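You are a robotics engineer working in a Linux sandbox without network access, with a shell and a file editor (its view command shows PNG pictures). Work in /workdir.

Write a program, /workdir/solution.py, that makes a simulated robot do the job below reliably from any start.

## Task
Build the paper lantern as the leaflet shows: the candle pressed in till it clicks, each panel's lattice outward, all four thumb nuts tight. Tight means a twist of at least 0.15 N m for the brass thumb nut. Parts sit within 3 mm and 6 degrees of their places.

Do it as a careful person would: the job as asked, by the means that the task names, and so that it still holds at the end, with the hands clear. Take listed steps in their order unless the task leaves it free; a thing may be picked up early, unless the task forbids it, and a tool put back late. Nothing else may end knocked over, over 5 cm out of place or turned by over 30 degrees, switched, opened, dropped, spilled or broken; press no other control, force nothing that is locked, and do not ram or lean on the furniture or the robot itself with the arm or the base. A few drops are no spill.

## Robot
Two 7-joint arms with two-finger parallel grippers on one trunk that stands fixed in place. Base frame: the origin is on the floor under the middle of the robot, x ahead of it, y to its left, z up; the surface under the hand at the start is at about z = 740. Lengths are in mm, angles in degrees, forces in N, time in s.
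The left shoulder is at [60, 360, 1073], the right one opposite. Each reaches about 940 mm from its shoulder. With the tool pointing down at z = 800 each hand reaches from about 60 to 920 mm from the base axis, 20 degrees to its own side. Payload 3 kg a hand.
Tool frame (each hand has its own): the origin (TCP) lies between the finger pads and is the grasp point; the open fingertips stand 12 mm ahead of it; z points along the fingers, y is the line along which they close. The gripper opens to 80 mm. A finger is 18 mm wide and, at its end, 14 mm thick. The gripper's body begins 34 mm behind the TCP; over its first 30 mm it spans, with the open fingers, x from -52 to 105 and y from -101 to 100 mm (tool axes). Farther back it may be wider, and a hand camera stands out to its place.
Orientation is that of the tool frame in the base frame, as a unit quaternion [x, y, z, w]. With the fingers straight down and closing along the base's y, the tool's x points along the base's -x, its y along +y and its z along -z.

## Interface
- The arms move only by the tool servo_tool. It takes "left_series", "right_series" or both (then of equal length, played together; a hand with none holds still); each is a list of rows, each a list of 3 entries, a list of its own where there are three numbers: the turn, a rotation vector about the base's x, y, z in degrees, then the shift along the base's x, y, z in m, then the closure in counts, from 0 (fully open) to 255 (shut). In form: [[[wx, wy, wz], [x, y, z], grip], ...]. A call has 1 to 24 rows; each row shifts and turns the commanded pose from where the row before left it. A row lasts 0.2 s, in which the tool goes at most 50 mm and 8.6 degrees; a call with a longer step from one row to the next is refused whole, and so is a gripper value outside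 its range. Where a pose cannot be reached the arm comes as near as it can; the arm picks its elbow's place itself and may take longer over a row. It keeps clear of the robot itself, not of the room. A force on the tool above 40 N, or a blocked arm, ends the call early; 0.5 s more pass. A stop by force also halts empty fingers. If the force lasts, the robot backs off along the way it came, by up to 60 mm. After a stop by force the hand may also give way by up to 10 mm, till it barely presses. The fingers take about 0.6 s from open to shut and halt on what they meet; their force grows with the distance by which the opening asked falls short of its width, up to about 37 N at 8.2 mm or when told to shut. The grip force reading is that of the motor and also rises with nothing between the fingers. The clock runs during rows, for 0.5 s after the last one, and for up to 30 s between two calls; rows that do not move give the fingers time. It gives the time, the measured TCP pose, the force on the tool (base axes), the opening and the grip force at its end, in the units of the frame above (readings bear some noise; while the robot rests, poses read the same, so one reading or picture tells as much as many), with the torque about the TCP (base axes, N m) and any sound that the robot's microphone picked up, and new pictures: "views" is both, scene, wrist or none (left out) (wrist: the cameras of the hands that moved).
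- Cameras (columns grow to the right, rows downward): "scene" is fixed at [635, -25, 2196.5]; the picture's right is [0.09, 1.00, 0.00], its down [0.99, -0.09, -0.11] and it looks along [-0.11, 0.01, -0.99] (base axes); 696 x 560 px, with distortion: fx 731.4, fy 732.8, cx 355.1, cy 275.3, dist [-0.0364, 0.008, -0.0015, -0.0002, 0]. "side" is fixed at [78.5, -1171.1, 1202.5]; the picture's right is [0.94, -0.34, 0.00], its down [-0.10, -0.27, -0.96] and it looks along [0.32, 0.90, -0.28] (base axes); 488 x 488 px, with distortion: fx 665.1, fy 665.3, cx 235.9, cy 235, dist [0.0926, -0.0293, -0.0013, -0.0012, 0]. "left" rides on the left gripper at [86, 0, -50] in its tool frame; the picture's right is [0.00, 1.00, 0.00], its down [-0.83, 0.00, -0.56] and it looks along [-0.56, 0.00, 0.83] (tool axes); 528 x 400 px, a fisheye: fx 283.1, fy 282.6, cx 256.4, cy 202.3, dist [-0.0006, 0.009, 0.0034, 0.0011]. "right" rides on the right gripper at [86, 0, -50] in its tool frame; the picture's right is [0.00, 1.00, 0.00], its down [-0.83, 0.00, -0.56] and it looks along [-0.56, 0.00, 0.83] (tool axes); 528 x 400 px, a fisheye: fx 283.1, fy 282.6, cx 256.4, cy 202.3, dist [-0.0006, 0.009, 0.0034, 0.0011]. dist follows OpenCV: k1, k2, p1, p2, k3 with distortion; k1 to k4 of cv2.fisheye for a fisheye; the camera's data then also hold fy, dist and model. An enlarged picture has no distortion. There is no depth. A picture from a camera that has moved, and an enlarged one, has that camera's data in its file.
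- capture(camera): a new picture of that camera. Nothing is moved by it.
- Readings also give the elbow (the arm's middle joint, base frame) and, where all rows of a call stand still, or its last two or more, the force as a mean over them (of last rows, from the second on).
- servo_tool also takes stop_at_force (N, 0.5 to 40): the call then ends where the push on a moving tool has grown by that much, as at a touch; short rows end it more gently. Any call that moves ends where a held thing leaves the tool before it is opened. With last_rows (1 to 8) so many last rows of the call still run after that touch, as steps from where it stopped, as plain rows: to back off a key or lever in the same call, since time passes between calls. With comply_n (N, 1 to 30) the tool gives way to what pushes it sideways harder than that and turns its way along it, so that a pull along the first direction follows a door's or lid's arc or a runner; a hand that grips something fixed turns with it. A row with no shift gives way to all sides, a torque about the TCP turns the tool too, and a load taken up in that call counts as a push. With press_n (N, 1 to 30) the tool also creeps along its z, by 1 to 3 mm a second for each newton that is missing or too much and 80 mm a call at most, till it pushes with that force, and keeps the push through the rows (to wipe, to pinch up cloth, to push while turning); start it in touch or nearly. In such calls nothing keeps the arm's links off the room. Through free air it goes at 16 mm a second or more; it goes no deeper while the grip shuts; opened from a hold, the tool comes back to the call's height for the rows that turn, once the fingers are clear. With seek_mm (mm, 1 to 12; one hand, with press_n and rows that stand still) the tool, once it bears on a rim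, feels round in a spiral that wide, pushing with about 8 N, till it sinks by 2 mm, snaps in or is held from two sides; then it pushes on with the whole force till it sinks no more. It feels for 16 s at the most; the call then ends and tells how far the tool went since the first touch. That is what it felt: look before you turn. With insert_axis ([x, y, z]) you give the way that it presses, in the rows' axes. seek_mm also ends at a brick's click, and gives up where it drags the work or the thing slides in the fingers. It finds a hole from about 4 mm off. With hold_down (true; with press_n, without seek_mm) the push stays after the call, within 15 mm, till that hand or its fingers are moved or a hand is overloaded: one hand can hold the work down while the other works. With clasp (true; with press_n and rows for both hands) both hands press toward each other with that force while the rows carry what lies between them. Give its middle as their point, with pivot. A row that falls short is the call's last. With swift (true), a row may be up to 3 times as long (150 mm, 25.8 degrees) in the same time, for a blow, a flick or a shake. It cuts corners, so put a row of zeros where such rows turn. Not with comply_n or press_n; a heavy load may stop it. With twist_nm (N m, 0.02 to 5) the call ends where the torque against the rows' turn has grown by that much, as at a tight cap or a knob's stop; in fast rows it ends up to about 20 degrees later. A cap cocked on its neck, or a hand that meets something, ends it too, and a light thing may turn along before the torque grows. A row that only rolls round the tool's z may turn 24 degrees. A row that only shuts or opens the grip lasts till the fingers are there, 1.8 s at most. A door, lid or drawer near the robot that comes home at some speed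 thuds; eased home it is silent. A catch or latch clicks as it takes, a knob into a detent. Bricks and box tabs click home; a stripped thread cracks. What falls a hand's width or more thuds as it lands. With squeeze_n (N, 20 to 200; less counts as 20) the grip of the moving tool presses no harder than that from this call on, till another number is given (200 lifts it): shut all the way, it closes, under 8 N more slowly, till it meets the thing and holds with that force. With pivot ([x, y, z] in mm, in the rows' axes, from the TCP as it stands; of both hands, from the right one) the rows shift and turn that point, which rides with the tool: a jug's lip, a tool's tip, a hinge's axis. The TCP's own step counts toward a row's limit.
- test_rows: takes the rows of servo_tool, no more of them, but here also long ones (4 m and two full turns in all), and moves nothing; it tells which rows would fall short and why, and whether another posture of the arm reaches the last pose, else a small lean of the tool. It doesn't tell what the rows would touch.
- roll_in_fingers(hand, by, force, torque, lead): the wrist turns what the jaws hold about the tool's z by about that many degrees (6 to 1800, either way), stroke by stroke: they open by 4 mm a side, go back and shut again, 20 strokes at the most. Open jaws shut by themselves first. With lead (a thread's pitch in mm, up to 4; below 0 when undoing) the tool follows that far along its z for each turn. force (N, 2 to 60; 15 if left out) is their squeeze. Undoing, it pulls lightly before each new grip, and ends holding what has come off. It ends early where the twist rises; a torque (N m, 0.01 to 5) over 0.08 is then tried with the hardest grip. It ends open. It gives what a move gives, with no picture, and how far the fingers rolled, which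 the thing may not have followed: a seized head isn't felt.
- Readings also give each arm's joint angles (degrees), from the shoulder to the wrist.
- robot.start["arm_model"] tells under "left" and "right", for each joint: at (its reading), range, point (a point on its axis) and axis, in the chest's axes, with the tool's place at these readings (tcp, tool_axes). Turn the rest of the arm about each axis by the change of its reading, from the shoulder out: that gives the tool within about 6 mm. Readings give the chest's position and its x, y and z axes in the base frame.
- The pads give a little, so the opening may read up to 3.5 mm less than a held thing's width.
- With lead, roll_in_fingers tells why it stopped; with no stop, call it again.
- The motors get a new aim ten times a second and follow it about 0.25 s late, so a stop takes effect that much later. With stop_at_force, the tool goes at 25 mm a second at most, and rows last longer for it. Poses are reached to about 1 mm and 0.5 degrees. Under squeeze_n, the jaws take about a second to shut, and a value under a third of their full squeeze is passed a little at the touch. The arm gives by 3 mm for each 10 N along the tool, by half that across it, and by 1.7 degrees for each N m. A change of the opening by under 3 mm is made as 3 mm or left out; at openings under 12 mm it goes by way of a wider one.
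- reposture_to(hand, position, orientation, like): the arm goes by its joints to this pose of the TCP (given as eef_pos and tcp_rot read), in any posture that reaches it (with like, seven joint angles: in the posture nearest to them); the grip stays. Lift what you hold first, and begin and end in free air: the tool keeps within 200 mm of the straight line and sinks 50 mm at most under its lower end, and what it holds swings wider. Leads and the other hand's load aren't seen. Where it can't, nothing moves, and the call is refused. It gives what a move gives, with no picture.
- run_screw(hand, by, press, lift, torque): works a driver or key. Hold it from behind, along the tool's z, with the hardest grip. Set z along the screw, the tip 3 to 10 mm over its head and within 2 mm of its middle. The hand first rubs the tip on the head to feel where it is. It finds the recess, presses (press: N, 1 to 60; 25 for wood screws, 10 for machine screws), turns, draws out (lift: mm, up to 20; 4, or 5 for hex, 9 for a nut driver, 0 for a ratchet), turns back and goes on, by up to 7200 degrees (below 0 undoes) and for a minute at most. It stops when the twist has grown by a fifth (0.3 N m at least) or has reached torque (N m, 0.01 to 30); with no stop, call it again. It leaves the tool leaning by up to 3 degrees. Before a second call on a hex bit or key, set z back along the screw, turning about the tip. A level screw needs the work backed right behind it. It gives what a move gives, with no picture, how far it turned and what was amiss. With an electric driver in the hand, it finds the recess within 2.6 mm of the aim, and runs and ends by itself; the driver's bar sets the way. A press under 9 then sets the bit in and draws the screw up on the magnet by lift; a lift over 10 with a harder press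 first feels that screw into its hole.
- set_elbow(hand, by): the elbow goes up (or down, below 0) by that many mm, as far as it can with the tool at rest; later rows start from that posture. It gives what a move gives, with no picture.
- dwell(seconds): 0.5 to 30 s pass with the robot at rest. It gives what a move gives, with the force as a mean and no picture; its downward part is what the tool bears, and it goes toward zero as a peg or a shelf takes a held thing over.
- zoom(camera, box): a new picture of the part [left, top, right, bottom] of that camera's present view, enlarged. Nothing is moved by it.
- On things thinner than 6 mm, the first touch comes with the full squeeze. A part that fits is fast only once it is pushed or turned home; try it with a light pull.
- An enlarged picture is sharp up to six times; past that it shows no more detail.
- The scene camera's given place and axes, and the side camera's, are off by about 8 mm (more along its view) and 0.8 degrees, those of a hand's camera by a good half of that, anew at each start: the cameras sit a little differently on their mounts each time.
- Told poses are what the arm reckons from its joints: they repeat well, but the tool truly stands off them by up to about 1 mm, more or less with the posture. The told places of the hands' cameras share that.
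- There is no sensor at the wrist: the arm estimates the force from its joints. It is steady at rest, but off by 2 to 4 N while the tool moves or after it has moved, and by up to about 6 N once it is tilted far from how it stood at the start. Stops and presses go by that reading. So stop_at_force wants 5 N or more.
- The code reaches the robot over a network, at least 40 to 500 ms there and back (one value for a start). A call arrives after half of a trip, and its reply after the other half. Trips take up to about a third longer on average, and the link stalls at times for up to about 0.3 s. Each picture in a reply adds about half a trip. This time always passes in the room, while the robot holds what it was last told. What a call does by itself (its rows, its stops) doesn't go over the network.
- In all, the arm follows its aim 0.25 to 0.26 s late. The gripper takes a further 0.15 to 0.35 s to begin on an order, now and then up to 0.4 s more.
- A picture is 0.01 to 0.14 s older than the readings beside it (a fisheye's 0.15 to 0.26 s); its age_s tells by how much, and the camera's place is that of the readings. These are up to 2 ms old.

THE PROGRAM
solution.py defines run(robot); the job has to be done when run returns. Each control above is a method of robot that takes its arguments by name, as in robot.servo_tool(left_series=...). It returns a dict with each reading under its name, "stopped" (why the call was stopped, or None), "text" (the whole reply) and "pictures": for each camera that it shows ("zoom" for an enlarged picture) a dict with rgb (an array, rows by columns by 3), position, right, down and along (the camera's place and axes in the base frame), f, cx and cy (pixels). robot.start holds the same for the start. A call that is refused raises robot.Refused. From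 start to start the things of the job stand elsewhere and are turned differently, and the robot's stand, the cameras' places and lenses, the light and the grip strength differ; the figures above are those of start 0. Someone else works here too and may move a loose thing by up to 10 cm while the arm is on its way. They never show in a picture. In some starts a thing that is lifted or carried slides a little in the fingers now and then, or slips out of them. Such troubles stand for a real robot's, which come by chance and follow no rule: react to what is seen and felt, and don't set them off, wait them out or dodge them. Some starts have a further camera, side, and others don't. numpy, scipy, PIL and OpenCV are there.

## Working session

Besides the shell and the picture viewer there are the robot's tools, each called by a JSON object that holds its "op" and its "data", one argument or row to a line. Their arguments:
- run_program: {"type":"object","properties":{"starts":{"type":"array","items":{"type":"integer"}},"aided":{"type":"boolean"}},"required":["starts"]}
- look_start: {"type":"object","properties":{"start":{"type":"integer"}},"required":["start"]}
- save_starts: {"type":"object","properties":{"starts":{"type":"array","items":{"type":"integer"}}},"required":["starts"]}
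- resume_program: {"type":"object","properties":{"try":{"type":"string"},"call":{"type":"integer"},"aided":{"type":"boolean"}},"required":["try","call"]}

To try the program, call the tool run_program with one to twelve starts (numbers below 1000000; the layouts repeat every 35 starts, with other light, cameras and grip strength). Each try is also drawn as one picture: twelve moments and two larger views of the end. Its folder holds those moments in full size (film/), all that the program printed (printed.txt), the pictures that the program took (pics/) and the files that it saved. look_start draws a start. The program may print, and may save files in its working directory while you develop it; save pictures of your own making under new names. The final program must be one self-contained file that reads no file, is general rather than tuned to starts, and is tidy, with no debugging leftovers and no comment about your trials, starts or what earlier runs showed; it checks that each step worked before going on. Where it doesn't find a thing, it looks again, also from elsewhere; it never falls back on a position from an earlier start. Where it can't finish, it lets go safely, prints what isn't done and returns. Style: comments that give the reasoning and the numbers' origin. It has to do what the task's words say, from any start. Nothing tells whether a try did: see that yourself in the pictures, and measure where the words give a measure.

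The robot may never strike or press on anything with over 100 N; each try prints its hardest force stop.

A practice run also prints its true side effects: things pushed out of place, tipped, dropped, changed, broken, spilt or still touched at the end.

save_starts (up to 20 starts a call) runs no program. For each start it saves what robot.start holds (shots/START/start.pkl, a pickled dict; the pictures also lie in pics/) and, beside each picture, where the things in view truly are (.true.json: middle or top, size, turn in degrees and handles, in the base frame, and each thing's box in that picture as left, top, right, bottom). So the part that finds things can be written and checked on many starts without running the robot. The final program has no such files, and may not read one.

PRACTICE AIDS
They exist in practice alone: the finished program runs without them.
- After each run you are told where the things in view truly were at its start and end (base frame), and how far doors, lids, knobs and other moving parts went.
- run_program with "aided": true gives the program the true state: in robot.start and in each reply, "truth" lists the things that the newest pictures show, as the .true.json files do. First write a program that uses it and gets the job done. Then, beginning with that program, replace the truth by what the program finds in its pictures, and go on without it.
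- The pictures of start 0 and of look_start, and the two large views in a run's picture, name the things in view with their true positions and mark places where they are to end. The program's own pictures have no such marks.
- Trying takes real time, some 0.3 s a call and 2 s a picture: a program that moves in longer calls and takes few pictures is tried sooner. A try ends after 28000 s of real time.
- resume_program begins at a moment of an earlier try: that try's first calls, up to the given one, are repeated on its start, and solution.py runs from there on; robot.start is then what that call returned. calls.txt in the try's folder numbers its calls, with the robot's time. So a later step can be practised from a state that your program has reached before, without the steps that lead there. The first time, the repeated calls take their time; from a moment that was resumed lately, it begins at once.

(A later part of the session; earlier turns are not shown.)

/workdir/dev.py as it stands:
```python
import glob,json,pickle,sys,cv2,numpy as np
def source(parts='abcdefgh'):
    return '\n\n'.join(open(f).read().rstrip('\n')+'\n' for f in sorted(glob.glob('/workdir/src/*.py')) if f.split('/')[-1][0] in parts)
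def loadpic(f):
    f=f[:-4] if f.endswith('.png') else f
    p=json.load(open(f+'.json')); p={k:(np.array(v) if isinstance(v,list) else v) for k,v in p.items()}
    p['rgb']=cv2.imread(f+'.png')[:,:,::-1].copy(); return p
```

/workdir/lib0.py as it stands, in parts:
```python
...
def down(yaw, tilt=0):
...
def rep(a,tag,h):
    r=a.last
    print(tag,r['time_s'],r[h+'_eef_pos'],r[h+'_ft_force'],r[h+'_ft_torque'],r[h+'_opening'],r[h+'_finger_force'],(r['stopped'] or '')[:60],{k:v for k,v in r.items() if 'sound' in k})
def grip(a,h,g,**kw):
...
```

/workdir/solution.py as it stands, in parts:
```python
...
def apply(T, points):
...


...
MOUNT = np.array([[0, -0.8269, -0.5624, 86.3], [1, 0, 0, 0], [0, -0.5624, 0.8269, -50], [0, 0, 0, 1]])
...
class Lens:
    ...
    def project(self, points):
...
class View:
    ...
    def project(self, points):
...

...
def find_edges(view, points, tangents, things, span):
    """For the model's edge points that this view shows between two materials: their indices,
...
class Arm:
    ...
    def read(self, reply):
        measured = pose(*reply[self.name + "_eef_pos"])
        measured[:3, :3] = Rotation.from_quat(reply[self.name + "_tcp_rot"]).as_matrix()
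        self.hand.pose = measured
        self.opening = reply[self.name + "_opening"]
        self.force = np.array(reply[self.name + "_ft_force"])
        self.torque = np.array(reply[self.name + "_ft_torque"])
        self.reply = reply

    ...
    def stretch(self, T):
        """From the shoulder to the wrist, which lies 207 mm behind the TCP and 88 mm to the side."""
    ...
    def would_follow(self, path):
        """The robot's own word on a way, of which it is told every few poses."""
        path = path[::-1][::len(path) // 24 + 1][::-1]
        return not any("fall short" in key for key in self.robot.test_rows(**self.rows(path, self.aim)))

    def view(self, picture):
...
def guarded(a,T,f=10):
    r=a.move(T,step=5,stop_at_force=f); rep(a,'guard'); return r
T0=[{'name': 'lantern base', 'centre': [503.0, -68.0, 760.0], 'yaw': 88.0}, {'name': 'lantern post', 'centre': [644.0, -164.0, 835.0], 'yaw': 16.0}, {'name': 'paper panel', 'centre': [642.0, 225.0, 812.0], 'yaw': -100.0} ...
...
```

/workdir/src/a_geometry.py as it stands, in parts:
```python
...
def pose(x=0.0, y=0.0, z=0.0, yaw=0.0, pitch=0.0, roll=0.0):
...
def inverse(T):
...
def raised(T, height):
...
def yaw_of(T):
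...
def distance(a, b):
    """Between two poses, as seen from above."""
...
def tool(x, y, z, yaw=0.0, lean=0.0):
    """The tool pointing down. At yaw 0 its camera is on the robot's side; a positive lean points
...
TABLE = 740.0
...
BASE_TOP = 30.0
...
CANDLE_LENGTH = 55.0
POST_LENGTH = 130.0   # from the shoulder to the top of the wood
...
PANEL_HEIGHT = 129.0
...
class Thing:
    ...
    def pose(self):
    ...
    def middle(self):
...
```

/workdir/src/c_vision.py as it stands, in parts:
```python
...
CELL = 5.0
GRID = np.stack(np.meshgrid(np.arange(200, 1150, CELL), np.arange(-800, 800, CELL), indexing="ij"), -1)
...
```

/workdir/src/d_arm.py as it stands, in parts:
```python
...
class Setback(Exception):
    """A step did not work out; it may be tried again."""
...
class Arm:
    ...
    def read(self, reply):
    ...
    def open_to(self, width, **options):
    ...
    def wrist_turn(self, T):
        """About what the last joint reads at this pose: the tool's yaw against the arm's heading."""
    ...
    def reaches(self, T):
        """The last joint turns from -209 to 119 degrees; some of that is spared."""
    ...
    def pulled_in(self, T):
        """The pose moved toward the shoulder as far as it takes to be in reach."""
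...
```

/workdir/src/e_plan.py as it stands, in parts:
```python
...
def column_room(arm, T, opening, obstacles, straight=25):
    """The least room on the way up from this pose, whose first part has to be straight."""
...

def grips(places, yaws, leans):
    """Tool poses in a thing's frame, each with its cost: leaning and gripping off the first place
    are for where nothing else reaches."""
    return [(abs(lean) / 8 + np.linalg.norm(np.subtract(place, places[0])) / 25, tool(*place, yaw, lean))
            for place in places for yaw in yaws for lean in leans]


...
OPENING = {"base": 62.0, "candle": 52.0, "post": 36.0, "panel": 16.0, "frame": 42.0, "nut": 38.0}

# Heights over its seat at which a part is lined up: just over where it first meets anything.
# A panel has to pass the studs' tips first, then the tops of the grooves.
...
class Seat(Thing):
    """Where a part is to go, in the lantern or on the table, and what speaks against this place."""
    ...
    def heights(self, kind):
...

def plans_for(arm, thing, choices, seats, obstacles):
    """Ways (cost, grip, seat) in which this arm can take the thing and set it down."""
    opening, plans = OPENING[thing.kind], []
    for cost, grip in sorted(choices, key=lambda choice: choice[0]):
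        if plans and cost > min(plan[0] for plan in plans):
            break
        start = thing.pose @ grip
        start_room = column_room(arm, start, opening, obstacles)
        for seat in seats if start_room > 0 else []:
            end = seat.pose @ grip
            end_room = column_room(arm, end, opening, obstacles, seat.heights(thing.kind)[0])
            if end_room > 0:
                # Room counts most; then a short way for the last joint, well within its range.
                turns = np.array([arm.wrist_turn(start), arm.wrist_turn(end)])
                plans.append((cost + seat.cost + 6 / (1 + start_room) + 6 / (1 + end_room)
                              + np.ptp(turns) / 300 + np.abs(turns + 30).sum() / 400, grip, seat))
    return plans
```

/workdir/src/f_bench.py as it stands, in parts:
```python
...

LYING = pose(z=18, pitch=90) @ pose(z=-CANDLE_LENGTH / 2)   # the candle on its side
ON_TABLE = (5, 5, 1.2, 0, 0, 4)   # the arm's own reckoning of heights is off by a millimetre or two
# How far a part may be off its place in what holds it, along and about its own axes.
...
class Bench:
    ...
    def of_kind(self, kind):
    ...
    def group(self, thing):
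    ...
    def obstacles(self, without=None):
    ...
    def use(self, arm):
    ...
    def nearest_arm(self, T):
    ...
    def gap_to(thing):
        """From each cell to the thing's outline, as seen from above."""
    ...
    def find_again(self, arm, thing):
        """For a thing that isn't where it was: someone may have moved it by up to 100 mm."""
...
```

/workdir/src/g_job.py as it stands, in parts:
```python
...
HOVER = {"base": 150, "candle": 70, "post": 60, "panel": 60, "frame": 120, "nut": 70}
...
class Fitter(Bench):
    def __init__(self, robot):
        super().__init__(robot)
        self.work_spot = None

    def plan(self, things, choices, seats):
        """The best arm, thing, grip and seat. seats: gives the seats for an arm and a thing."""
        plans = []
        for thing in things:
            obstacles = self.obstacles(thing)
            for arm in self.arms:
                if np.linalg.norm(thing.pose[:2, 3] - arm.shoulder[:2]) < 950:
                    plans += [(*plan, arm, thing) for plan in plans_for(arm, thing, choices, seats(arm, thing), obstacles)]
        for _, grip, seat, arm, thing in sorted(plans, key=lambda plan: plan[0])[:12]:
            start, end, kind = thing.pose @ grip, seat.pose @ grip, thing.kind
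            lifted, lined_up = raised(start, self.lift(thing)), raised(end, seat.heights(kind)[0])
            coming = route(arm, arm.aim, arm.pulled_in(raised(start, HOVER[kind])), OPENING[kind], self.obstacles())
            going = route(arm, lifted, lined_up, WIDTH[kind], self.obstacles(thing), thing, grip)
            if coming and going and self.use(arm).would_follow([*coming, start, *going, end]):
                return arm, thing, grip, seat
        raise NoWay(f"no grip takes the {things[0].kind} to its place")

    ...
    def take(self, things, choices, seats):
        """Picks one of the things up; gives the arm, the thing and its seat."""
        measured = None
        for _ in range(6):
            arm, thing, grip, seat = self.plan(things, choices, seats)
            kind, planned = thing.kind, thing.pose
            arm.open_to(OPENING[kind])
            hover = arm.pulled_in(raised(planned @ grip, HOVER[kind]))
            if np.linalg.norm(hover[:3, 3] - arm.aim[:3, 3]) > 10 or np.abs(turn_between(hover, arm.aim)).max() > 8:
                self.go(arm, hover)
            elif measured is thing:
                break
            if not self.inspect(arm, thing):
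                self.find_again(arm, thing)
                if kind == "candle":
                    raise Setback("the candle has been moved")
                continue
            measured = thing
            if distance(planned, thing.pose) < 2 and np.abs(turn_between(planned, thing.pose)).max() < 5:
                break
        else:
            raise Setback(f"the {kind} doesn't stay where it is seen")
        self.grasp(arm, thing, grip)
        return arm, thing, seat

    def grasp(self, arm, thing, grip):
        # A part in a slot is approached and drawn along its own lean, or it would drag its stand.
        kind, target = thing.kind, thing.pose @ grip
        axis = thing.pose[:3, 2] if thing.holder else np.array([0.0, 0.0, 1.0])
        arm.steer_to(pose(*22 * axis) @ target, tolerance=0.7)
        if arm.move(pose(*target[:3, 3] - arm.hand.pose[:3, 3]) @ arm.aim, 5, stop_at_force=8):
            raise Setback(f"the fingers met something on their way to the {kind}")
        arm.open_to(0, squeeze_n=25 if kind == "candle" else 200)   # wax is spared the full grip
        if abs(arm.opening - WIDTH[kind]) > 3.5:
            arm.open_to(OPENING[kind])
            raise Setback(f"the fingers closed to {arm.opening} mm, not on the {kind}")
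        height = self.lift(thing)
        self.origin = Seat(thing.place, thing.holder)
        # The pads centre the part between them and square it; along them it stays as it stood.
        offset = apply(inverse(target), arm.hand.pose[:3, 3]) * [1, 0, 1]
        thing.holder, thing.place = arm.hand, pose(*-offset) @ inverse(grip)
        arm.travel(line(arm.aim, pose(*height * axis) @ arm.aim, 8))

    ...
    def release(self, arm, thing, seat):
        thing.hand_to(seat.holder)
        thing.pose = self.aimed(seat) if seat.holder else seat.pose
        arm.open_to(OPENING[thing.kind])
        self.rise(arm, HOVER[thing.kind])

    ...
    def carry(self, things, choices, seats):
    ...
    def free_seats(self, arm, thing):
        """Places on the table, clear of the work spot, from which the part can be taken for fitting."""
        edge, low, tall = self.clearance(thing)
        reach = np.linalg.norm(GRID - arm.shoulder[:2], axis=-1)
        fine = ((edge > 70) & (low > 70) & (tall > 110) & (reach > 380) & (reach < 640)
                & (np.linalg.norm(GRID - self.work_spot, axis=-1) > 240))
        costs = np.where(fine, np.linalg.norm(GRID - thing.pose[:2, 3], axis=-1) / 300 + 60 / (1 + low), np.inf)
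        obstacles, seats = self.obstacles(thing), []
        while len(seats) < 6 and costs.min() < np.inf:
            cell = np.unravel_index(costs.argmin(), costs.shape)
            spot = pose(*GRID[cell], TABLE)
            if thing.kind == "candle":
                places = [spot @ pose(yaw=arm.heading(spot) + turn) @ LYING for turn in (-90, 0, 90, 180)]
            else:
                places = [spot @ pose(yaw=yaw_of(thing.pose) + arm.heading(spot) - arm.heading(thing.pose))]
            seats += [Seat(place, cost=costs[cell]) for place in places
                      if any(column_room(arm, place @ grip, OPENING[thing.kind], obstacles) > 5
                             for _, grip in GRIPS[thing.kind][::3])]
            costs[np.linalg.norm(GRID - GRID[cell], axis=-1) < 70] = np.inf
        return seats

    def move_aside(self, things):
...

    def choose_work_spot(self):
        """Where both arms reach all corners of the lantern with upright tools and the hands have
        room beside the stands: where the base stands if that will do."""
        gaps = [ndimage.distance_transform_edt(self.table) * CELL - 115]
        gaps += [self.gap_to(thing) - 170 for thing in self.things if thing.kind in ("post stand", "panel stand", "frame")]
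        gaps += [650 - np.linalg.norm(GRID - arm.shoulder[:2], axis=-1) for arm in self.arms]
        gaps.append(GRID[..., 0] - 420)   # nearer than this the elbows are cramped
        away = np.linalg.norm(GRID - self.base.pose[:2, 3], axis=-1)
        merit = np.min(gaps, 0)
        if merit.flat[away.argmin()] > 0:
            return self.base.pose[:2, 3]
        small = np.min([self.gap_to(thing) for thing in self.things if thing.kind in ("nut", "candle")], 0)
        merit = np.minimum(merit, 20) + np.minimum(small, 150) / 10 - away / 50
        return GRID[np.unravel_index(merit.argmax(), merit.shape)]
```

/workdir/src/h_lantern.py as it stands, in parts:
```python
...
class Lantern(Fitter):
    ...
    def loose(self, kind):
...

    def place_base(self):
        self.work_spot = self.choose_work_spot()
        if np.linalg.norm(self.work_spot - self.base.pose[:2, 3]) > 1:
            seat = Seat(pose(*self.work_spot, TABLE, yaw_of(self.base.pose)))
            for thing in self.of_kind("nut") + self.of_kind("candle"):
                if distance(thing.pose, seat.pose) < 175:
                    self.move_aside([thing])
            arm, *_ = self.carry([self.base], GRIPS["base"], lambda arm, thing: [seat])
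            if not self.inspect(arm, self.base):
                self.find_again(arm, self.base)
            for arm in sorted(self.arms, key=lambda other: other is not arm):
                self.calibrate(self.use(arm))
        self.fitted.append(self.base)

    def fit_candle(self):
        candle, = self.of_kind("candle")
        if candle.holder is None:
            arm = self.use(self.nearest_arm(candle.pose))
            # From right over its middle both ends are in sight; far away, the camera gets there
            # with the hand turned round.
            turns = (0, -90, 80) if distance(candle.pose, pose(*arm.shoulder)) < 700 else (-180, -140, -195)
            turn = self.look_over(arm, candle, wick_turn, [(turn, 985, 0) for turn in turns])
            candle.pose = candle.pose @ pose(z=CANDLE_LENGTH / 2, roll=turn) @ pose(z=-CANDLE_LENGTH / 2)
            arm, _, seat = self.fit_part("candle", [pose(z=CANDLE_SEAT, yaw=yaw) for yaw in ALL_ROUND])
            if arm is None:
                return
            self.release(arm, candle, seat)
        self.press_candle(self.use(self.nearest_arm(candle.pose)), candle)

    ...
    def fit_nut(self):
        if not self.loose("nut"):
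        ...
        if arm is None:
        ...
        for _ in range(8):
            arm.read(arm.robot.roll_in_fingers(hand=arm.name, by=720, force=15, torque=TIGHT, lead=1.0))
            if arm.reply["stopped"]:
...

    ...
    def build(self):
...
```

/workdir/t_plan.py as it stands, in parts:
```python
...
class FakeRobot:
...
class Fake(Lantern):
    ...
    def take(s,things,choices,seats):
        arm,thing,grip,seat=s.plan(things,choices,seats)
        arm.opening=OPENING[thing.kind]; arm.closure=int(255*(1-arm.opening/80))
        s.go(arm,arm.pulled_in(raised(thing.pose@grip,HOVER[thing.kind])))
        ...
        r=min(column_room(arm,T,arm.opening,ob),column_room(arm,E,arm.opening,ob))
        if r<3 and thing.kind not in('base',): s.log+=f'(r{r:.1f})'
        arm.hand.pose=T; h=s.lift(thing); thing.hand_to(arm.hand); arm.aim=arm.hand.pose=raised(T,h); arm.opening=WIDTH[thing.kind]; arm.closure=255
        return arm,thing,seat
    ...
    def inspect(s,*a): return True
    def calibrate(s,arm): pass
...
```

```bash
cd /workdir; python3 - <<'E'
s=open('src/e_plan.py').read()
a=s.index('def grips('); b=s.index('# Heights over its seat')
s=s[:a]+'''class Grip:
    """A tool pose in a part's frame, the part's width there, and what speaks against this grip."""

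    def __init__(self, place, width, cost):
        self.place, self.width, self.cost = place, width, cost
        self.opening = width + 14


def grips(width, places, yaws, leans, frame=np.eye(4)):
    """Leaning, and gripping off the first place, are for where nothing else reaches."""
    return [Grip(frame @ tool(*place, yaw, lean), width, abs(lean) / 8 + np.linalg.norm(np.subtract(place, places[0])) / 25)
            for place in places for yaw in yaws for lean in leans]


def both_ways(*angles):
    return [0] + [sign * angle for angle in angles for sign in (-1, 1)]


ALL_ROUND = range(0, 360, 15)
LYING = pose(z=18, pitch=90) @ pose(z=-CANDLE_LENGTH / 2)   # the candle on its side, seen from the table
# The fingertips stand 12 mm ahead of the TCP: these heights keep them 3 mm off what lies below.
GRIPS = {
    "base": grips(44, [(0, 0, BASE_TOP + 15)], ALL_ROUND, both_ways(10, 20)),   # by the cup
    "post": grips(20, [(0, 0, POST_LENGTH - 8)], (0, 90, 180, 270), both_ways(8, 16, 24, 32, 40)),
    "panel": grips(4.5, [(x, 0, PANEL_HEIGHT - 7) for x in both_ways(15, 30)], (0, 180), both_ways(8, 16, 24, 32)),
    "frame": [grip for side in (0, 90, 180, 270) for grip in
              grips(26, [(x, 62, 15.5) for x in both_ways(20)], (0, 180), both_ways(10, 20), pose(yaw=side))],
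    "nut": grips(23, [(0, 0, 15)], ALL_ROUND, [0]),   # upright, as it is to be turned about the tool's axis
    # Taken at a slant while it lies, the candle comes upright at the opposite slant.
    "candle": [Grip(tool(-1, 0, 35, 0, lean), 36, abs(lean - 45) / 8) for lean in (45, 40, 50)],
}
# For merely moving a part to a better place. Beside the posts the hand may have room only along
# the candle; it is then taken by its ends, above the wick.
ANY_GRIPS = {
    "nut": grips(23, [(0, 0, 16)], ALL_ROUND, both_ways(10, 20, 30) + [-42]),
    "candle": grips(36, [(0, 0, 19)], (0, 180), both_ways(15, 30, 42), inverse(LYING))
    + [Grip(inverse(LYING) @ pose(z=18) @ tool(0, 0, 0, yaw, lean) @ pose(z=-15.5), CANDLE_LENGTH, 3 + abs(lean) / 8)
       for yaw in (90, 270) for lean in both_ways(15, 30, 42)],
    "frame": GRIPS["frame"],
}
'''+s[b:]
a=s.index('def plans_for(')
s=s[:a]+'''def plans_for(arm, thing, choices, seats, obstacles):
    """Ways (cost, grip, seat) in which this arm can take the thing and set it down."""
    plans = []
    for grip in sorted(choices, key=lambda grip: grip.cost):
        if plans and grip.cost > min(plan[0] for plan in plans):
            break
        start = thing.pose @ grip.place
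        start_room = column_room(arm, start, grip.opening, obstacles)
        for seat in seats if start_room > 0 else []:
            end = seat.pose @ grip.place
            end_room = column_room(arm, end, grip.opening, obstacles, seat.heights(thing.kind)[0])
            if end_room > 0:
                # Room counts most; then a short way for the last joint, well within its range.
                turns = np.array([arm.wrist_turn(start), arm.wrist_turn(end)])
                plans.append((grip.cost + seat.cost + 10 / (1 + start_room) + 10 / (1 + end_room)
                              + np.ptp(turns) / 300 + np.abs(turns + 30).sum() / 400, grip, seat))
    return plans
'''
open('src/e_plan.py','w').write(s)

s=open('src/f_bench.py').read()
s=s.replace("LYING = pose(z=18, pitch=90) @ pose(z=-CANDLE_LENGTH / 2)   # the candle on its side\n","")
open('src/f_bench.py','w').write(s)

s=open('src/g_job.py').read()
s=s.replace("start, end, kind = thing.pose @ grip, seat.pose @ grip, thing.kind","start, end, kind = thing.pose @ grip.place, seat.pose @ grip.place, thing.kind")
s=s.replace("HOVER[kind])), OPENING[kind], self.obstacles())","HOVER[kind])), grip.opening, self.obstacles())")
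s=s.replace("WIDTH[kind], self.obstacles(thing), thing, grip)","grip.width, self.obstacles(thing), thing, grip.place)")
s=s.replace('''            arm.open_to(OPENING[kind])
            hover = arm.pulled_in(raised(planned @ grip, HOVER[kind]))''','''            arm.open_to(grip.opening)
            hover = arm.pulled_in(raised(planned @ grip.place, HOVER[kind]))''')
s=s.replace("kind, target = thing.kind, thing.pose @ grip\n","kind, target = thing.kind, thing.pose @ grip.place\n")
s=s.replace('''WIDTH[kind]) > 3.5:
            arm.open_to(OPENING[kind])''','''grip.width) > 3.5:
            arm.open_to(grip.opening)''')
s=s.replace("pose(*-offset) @ inverse(grip)","pose(*-offset) @ inverse(grip.place)")
s=s.replace("        self.origin = Seat(thing.place, thing.holder)\n","        self.grip, self.origin = grip, Seat(thing.place, thing.holder)\n")
s=s.replace("arm.open_to(OPENING[thing.kind])","arm.open_to(self.grip.opening)")
s=s.replace('''column_room(arm, place @ grip, OPENING[thing.kind], obstacles) > 5
                             for _, grip in GRIPS''','''column_room(arm, place @ grip.place, grip.opening, obstacles) > 5
                             for grip in GRIPS''')
s=s.replace('''        self.work_spot = None
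''','''        self.work_spot = None
        self.grip = self.origin = None   # of the part that was taken last
''')
a=s.index('    def choose_work_spot')
s=s[:a]+'''    def choose_work_spot(self, stuck):
        """Where both arms reach all corners of the lantern with upright tools and the hands have
        room beside the stands, near the base and with few small parts in the way. stuck: those
        that can't be moved yet."""
        gaps = [ndimage.distance_transform_edt(self.table) * CELL - 115, GRID[..., 0] - 420]
        gaps += [650 - np.linalg.norm(GRID - arm.shoulder[:2], axis=-1) for arm in self.arms]
        gaps += [self.gap_to(thing) - 170 for thing in self.things if thing.kind in ("post stand", "panel stand", "frame")]
        merit = np.minimum(np.min(gaps, 0), 10) - np.linalg.norm(GRID - self.base.pose[:2, 3], axis=-1) / 50
        for thing in self.of_kind("nut") + self.of_kind("candle"):
            gap = self.gap_to(thing)
            merit -= (gap < 120) * (1000 if thing in stuck else 8) + (gap < 170) * 8
        spot = pose(*GRID[np.unravel_index(merit.argmax(), merit.shape)], TABLE)
        # The last joint lacks a sixth of a full turn. With the base square to the arm that brings
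        # the panels, that gap falls between two sides of the lantern.
        heading = self.nearest_arm(self.of_kind("panel stand")[0].pose).heading(spot)
        yaw = yaw_of(self.base.pose)
        return spot @ pose(yaw=yaw + (heading - yaw + 45) % 90 - 45)
'''
s=s.replace("np.linalg.norm(GRID - self.work_spot, axis=-1) > 240","np.linalg.norm(GRID - self.work_spot[:2, 3], axis=-1) > 240")
open('src/g_job.py','w').write(s)

s=open('src/h_lantern.py').read()
a=s.index('    def place_base'); b=s.index('    def fit_candle')
s=s[:a]+'''    def clear_work_spot(self, kinds, radius):
        """Moves such parts away that lie this near to it; gives one that can't be moved, if any."""
        for thing in self.things:
            if thing.kind in kinds and distance(thing.pose, self.work_spot) < radius + 20 * (thing.kind == "candle"):
                try:
                    self.move_aside([thing])
                except NoWay:
                    return thing
        return None

    def place_base(self):
        """The base is carried to where there is room to build on it."""
        stuck = []
        while not stuck or stuck[-1] is not None:
            self.work_spot = self.choose_work_spot(stuck)
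            stuck.append(self.clear_work_spot(("nut", "candle"), 125))
            if stuck[-1] in stuck[:-1]:
                raise Setback("there is no room for the lantern")
        arm, *_ = self.carry([self.base], GRIPS["base"], lambda arm, thing: [Seat(self.work_spot)])
        if not self.inspect(arm, self.base):
            self.find_again(arm, self.base)
        for arm in sorted(self.arms, key=lambda other: other is not arm):
            self.calibrate(self.use(arm))
        self.fitted.append(self.base)
        self.clear_work_spot(("nut",), 175)   # beside the finished lantern the hand would have no room

'''+s[b:]
open('src/h_lantern.py','w').write(s)

s=open('t_plan.py').read()
s=s.replace("arm,thing,grip,seat=s.plan(things,choices,seats)\n        arm.opening=OPENING[thing.kind];","arm,thing,s.grip,seat=s.plan(things,choices,seats); grip=s.grip.place\n        arm.opening=s.grip.opening;")
s=s.replace("WIDTH[thing.kind]","s.grip.width").replace("OPENING[thing.kind]","s.grip.opening").replace("if r<3 and","if r<2.9 and").replace("""        r=min(""","""        if s.grip.width==55: s.log+='ends'
        r=min(""")
open('t_plan.py','w').write(s)
E
(python3 t_plan.py 330 $(seq 0 17) > /tmp/a.txt 2>&1 & python3 t_plan.py 330 $(seq 18 34) > /tmp/b.txt 2>&1; wait; cat /tmp/a.txt /tmp/b.txt | sed 's/,top830//; s/candle/c/g; s/frame/f/; s/base/b/')
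```

```text
0  l:b*[480,-10] c/45 p p p p P P P P l:f l:n n n n 24s
1  l:b*[460,55] c/45 p p p p P P P P l:f n n n n*/10 n 23s
2  l:b*[450,-10] c/45 p p p p P P P P l:f n n n n 20s
3  l:b*[450,50] n* c/45 p p p p panel P P P l:f n n n n*/42 n 25s
4  l:b*[500,75] c/45 p p p p P P P P l:f n n n n 23s
5  b*[515,-40] c/45 p p p p panel P P P l:f n n n*/20 n l:n*/30 l:n 21s
6  b*[455,-10] c/45 l:p p p l:p P panel P P l:f n n n n 23s
7  l:b*[505,45] c/45 p p p p/8 P P P P l:f n n n n 22s
8  l:b*[450,155] c/45 l:p p l:p l:p P P P P l:f n n n*/10 n n*/10 n 26s
9  b*[475,45] c* c/45 l:p p p l:p P P P P l:f n l:n n n*/30 n 20s
10  l:b*[450,-25,top895] l:c* c/45 p p p p panel P P P l:f n n n n 26s
11  l:b*[455,-70] c* c/45 p p p p panel P panel P l:f n n n n 26s
12  b*[455,-95] c*/15ends c/45 p p p p panel panel panel panel l:f n n n n 27s
13  b*[450,-145] c/45 p p p p P P panel P l:f n n n n*/10 n 22s
14  l:b*[505,100] c*/15ends c/45 p p p p P P P P l:f n n n n*/20 n 20s
15  b*[470,-115] n* c/45 p p p p panel P panel P l:f n n n n*/10 n 25s
Setback: no grip takes the nut to its place
16  l:b*/10[450,10,top895] l:c* l:c/45 p p p p P P P P l:f n n l:n(r1.6) FAIL 16s
17  l:n* l:n* l:b*[470,100] c/45 p l:p p l:p P P P P l:f n l:n n n 40s
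Setback: no grip takes the c to its place
18  l:b*[455,-145] n* FAIL 9s
19  l:b*/10[570,-25] l:n* c/45 p p p p P P P P l:f l:n n n n(r2.2) 30s
20  b*[510,-95] c/45 p p p p/8 P P P P/24 l:f n n n n*/20 n 17s
21  l:b*[470,60] c* c/45 p p p p P P P P l:f n n n n 23s
22  l:b*[465,-40] n* c* c/45 p p p l:p panel P panel P l:f n n n n 35s
23  l:b*[445,160] c/45 p p p/8 p/8 P P P P l:f n n n n 19s
24  b*[485,25] l:c/45 p p p p panel P P P l:f n n n n 18s
Setback: no grip takes the c to its place
25  l:b*[455,85] FAIL 1s
26  n* b*[440,-40] c* c/45 l:p p p l:p P P P P l:f n n n n 33s
27  l:b*[470,85] l:n* l:c/45 p p p/24 p/16 P P P P l:f n n n n 30s
Setback: no grip takes the nut to its place
28  b*[550,-45] c* c/45 p p p p P P P P l:f n n n*/20 n FAIL 17s
29  b*[450,-150] l:c*/15 l:c/45 p l:p p p P P P P l:f n l:n l:n n 28s
30  l:b*[450,0] n* c/45 p p p p panel P P P l:f l:n n n n 35s
31  l:b*[455,-150] c*ends c/45 p p/8 p/16 p/24 P P P P l:f n l:n l:n n*/42 n 20s
32  c* b*[540,-35] c/45 p p p p P P P P/16 l:f n n n n*/10 n 21s
33  b*[465,-120] c* c/45 p p p p P P P P l:f n n n n*/10 n 28s
34  l:b*[500,100] l:c*/15ends l:c/45 p/8 p/16 p/24 p/40 P P P P l:f n n n*/10 n l:n*/10 l:n 31s
```

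```bash
cd /workdir; cat > t_dbg.py <<'E'
from t_plan import *
from t_lay import plot
np.set_printoptions(precision=0,suppress=True)
for i in map(int,sys.argv[1:]):
    f=Fake(FakeRobot(i)); f.i=i; f.log=''; f.edge=330
    try: f.build()
    except Setback as e: pass
    kind=[k for k,n in (('candle',1),('post',4),('panel',4),('nut',4)) if f.loose(k)][0]
    print(i,'stand',f.of_kind('post stand')[0].pose[:2,3],round(yaw_of(f.of_kind('post stand')[0].pose)),'base',f.base.pose[:2,3])
    for t in f.loose(kind):
        ob=f.obstacles(t)
        for a in f.arms:
            G=sorted(ANY_GRIPS.get(kind,GRIPS[kind]),key=lambda g:g.cost)
            print('  ',kind,a.name,t.middle(),'axis',np.degrees(np.arctan2(t.pose[1,2],t.pose[0,2])).round(),'d',round(distance(t.pose,pose(*a.shoulder))),'reach',sum(a.reaches(t.pose@g.place) for g in G),'start ok',[(round(float(g.cost),1),round(float(column_room(a,t.pose@g.place,g.opening,ob)),1),round(a.wrist_turn(t.pose@g.place))) for g in G if column_room(a,t.pose@g.place,g.opening,ob)>0][:4],'seats',len(f.free_seats(a,t)))
E
python3 t_dbg.py 16 18 25 28 2>&1 | grep -v Setback
```

```text
16 stand [ 787. -141.] 6 base [450.  10.]
   nut right [ 921. -165.  748.] axis -0.0 d 883 reach 0 start ok [] seats 6
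   nut left [ 921. -165.  748.] axis -0.0 d 1008 reach 0 start ok [] seats 6
18 stand [760. -58.] 4 base [ 455. -145.]
   candle right [ 903. -153.  758.] axis -128.0 d 890 reach 0 start ok [] seats 8
   candle left [ 903. -153.  758.] axis -128.0 d 990 reach 0 start ok [] seats 6
25 stand [ 819. -215.] 6 base [455.  85.]
   candle right [ 840. -101.  758.] axis 13.0 d 795 reach 6 start ok [] seats 6
   candle left [ 840. -101.  758.] axis 13.0 d 886 reach 0 start ok [] seats 8
28 stand [ 790. -188.] 6 base [550. -45.]
   nut right [888. -67. 748.] axis -0.0 d 878 reach 0 start ok [] seats 6
   nut left [888. -67. 748.] axis -0.0 d 932 reach 0 start ok [] seats 6
```

```bash
cd /workdir
cat > build.py <<'E'
import sys
from dev import source
s=source()
if len(sys.argv)>1: s+='\n\n'+open('devlayer.py').read()
if len(sys.argv)>2: s+='\n\n'+open(sys.argv[2]).read()
open('solution.py','w').write(s)
E
cat > devlayer.py <<'E'
import time,traceback,functools,pickle,warnings
warnings.simplefilter('ignore')
np.set_printoptions(precision=2,suppress=True,linewidth=250)
LOG=open('log.txt','w',buffering=1); ST=dict(calls=0,t=0,depth=0,n=0,job=None)
def log(*a): print(f"{ST['calls']:4d} {ST['t']:6.0f}"+'  '*ST['depth'],*a,file=LOG)
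def pp(T):
    e=Rotation.from_matrix(T[:3,:3]).as_euler('ZYX',degrees=True)
    return '(%.1f %.1f %.1f|%.1f %.1f %.1f)'%(*T[:3,3],*e)
def sh(x):
    if isinstance(x,Seat): return 'seat'+pp(x.pose)
    if isinstance(x,Thing): return x.kind+pp(x.pose)
    if isinstance(x,Arm): return x.name
    if isinstance(x,Grip): return f'grip{pp(x.place)}c{x.cost:.1f}'
    if isinstance(x,np.ndarray): return pp(x) if x.shape==(4,4) else (str(x) if x.size<17 else '')
    if isinstance(x,tuple): return ' '.join(sh(y) for y in x)
    if isinstance(x,(float,np.floating)): return f'{x:.2f}'
    if isinstance(x,(int,str,bool,np.bool_,np.integer)) or x is None: return str(x)
    return ''
def draw(view,things):
    im=np.clip(view.rgb,0,255).astype(np.uint8)[:,:,::-1].copy()
    for t in things:
        if not len(t.edge_points): continue
        T=t.pose; P=apply(T,t.edge_points); G=t.edge_tangents@T[:3,:3].T
        e=find_edges(view,P,G,things,0.8)
        if e is None: continue
        for (u,v),w in zip(view.project(P[e[0]]),e[4]): cv2.circle(im,(int(round(u)),int(round(v))),0 if view.lens.focal[0]<500 else 1,(255,255,0) if w>0 else (255,0,255),-1)
    return im
def traced(f,name,enter=False):
    @functools.wraps(f)
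    def g(*a,**k):
        if enter: log('>',name,*[sh(x) for x in a]); ST['depth']+=1
        try: r=f(*a,**k)
        except Setback as e:
            if not getattr(e,'told',0): log('!!',name,e); e.told=1
            raise
        finally:
            if enter: ST['depth']-=1
        if not enter or r is not None: log(name,*[sh(x) for x in a if not enter],'=>',sh(r))
        return r
    return g
for c,names in ((Bench,'survey calibrate find_again find_anywhere'),(Fitter,'grasp put release move_aside look_over'),(Lantern,'place_base fit_candle press_candle fit_post fit_panel fit_frame fit_nut recover')):
    for n in names.split():
        if hasattr(c,n): setattr(c,n,traced(getattr(c,n),n,True))
for c,names in ((Fitter,'plan line_up choose_work_spot'),(Arm,'sink_to'),(Lantern,'confirm')):
    for n in names.split(): setattr(c,n,traced(getattr(c,n),n))
for n in 'groove_turn wick_turn lattice_turn'.split(): globals()[n]=traced(globals()[n],n)
_search=search
def search(views,group,others,where):
    r=_search(views,group,others,where); log('search',sh(group[0]),f'{r:.2f}'); return r
_fit=fit
def fit(views,unknowns,things,span,parts=None):
    before=[u[0].pose for u in unknowns]; r=_fit(views,unknowns,things,span,parts)
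    P=parts or [u[0] for u in unknowns]; tag=''
    if r[0]<.7 and r.max()<.9 or r[0]<.55 and P[0].kind!='panel' or ST.get('all'):
        tag=f"f{ST['calls']}_{ST['n']}"; ST['n']+=1; cv2.imwrite(tag+'.jpg',draw(views[-1],list({id(t):t for t in [*P,*things]}.values())))
    log('fit',len(views),' '.join(f'{p.kind}:{s:.2f}' for p,s in zip(P,r) if s>0 or p is P[0]),'|',' '.join(u[0].kind+pp(inverse(b)@u[0].pose) for u,b in list(zip(unknowns,before))[:4]),tag)
    return r
_steer=Arm.steer_to
def steer_to(s,target,point=(0,0,0),tolerance=0.35):
    c=ST['calls']; _steer(s,target,point,tolerance); log('steer',ST['calls']-c,'miss',apply(target,point)-apply(s.hand.pose,point),'lag',s.aim[:3,3]-s.hand.pose[:3,3],'q7',s.reply[s.name+'_joint angles'][6],round(s.wrist_turn(s.aim)),'stretch',round(s.stretch(s.aim)))
Arm.steer_to=steer_to
class Spy:
    def __init__(s,r): s._r=r; s.start=r.start; s.Refused=r.Refused
    def __getattr__(s,n):
        f=getattr(s._r,n)
        def g(**k):
            r=f(**k); ST['calls']+=1; ST['t']=r.get('time_s',ST['t'])
            if n=='test_rows':
                if any('fall short' in key for key in r): log('test_rows',r['text'][:300].replace('\n',' '))
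            elif n=='roll_in_fingers': h=k['hand']; log('roll',r['stopped'],r.get('fingers rolled'),r.get('strokes'),r[h+'_eef_pos'],'F',r[h+'_ft_force'],'T',r[h+'_ft_torque'],r.get('heard'))
            elif (r.get('stopped') and 'stop_at_force' not in k) or r.get('heard'): log('STOP',r.get('stopped'),'heard',r.get('heard'))
            elif r.get('stopped'): log('touch',r['stopped'][:110])
            if 'squeeze_n' in k: h='left' if 'left_series' in k else 'right'; log('shut',r[h+'_opening'],r[h+'_finger_force'])
            return r
        return g
_init=Lantern.__init__
def init(s,r): _init(s,r); ST['job']=s
Lantern.__init__=init
_run=run
def run(robot):
    t=time.time()
    try: _run(Spy(robot))
    except Exception: log(traceback.format_exc()); print(traceback.format_exc()[-600:])
    for th in ST['job'].things: log('end',sh(th))
    for a in ST['job'].arms: log('mount',pp(inverse(MOUNT)@a.mount.pose))
    print(f"real {time.time()-t:.0f}s cpu {time.process_time():.0f}s sim {ST['t']:.0f}s calls {ST['calls']}")
E
python3 build.py dev; python3 -c "import ast;ast.parse(open('solution.py').read())"
```

```text
(no output)
```

{"op": "run_program", "data": {
  "starts": [0]
}}

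```text
start 0: the program ran to its end; ended at 544 s after 314 calls; force stops 0; side effects: lantern panel3 is still touched; picture: runs/022_start0/film.png
truly, at the start (base frame, mm): lantern base middle [503.0, -68.0, 760.0], turned 88.0 degrees; lantern post middle [644.0, -164.0, 835.0], turned 16.0 degrees; paper panel middle [642.0, 225.0, 812.0], turned -100.0 degrees; lantern post middle [660.0, -221.0, 835.0], turned -74.0 degrees; paper panel middle [686.0, 217.0, 812.0], turned -100.0 degrees; lantern post middle [718.0, -205.0, 835.0], turned 106.0 degrees; paper panel middle [721.0, 211.0, 812.0], turned -100.0 degrees; lantern post middle [701.0, -147.0, 835.0], turned -164.0 degrees; paper panel middle [764.0, 204.0, 812.0], turned -100.0 degrees; lantern top frame middle [440.0, 354.0, 747.0], turned -92.0 degrees; candle middle [461.0, -413.0, 758.0], turned -143.0 degrees; brass thumb nut middle [752.0, 6.0, 748.0], turned -92.0 degrees; brass thumb nut middle [545.0, -182.0, 748.0], turned -176.0 degrees; brass thumb nut middle [671.0, -336.0, 748.0], turned -168.0 degrees; brass thumb nut middle [697.0, -45.0, 748.0], turned 90.0 degrees; panel stand middle [703.0, 214.0, 753.0], turned -100.0 degrees
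truly, at the end (base frame, mm): lantern base middle [481.0, -10.0, 760.0], turned 49.0 degrees; lantern post middle [486.0, -94.0, 837.0], turned 49.0 degrees; paper panel middle [434.0, 31.0, 835.0], turned -131.0 degrees; lantern post middle [395.0, -15.0, 837.0], turned -39.0 degrees; paper panel middle [685.0, 217.0, 813.0], turned -100.0 degrees; lantern post middle [565.0, -4.0, 837.0], turned 139.0 degrees; paper panel middle [721.0, 211.0, 813.0], turned -100.0 degrees; lantern post middle [474.0, 76.0, 837.0], turned -132.0 degrees; paper panel middle [517.0, 40.0, 995.0], turned 139.0 degrees; lantern top frame middle [440.0, 354.0, 747.0], turned -92.0 degrees; candle middle [481.0, -10.0, 800.0], turned -117.0 degrees; brass thumb nut middle [752.0, 6.0, 748.0], turned -92.0 degrees; brass thumb nut middle [545.0, -182.0, 748.0], turned -176.0 degrees; brass thumb nut middle [671.0, -336.0, 748.0], turned -168.0 degrees; brass thumb nut middle [697.0, -45.0, 748.0], turned 90.0 degrees; panel stand middle [703.0, 214.0, 753.0], turned -100.0 degrees
Setback: the fingers met something on their way to the base
Setback: the panel doesn't go into its place
Not done: still holding
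real 546s cpu 48s sim 543s calls 314
```

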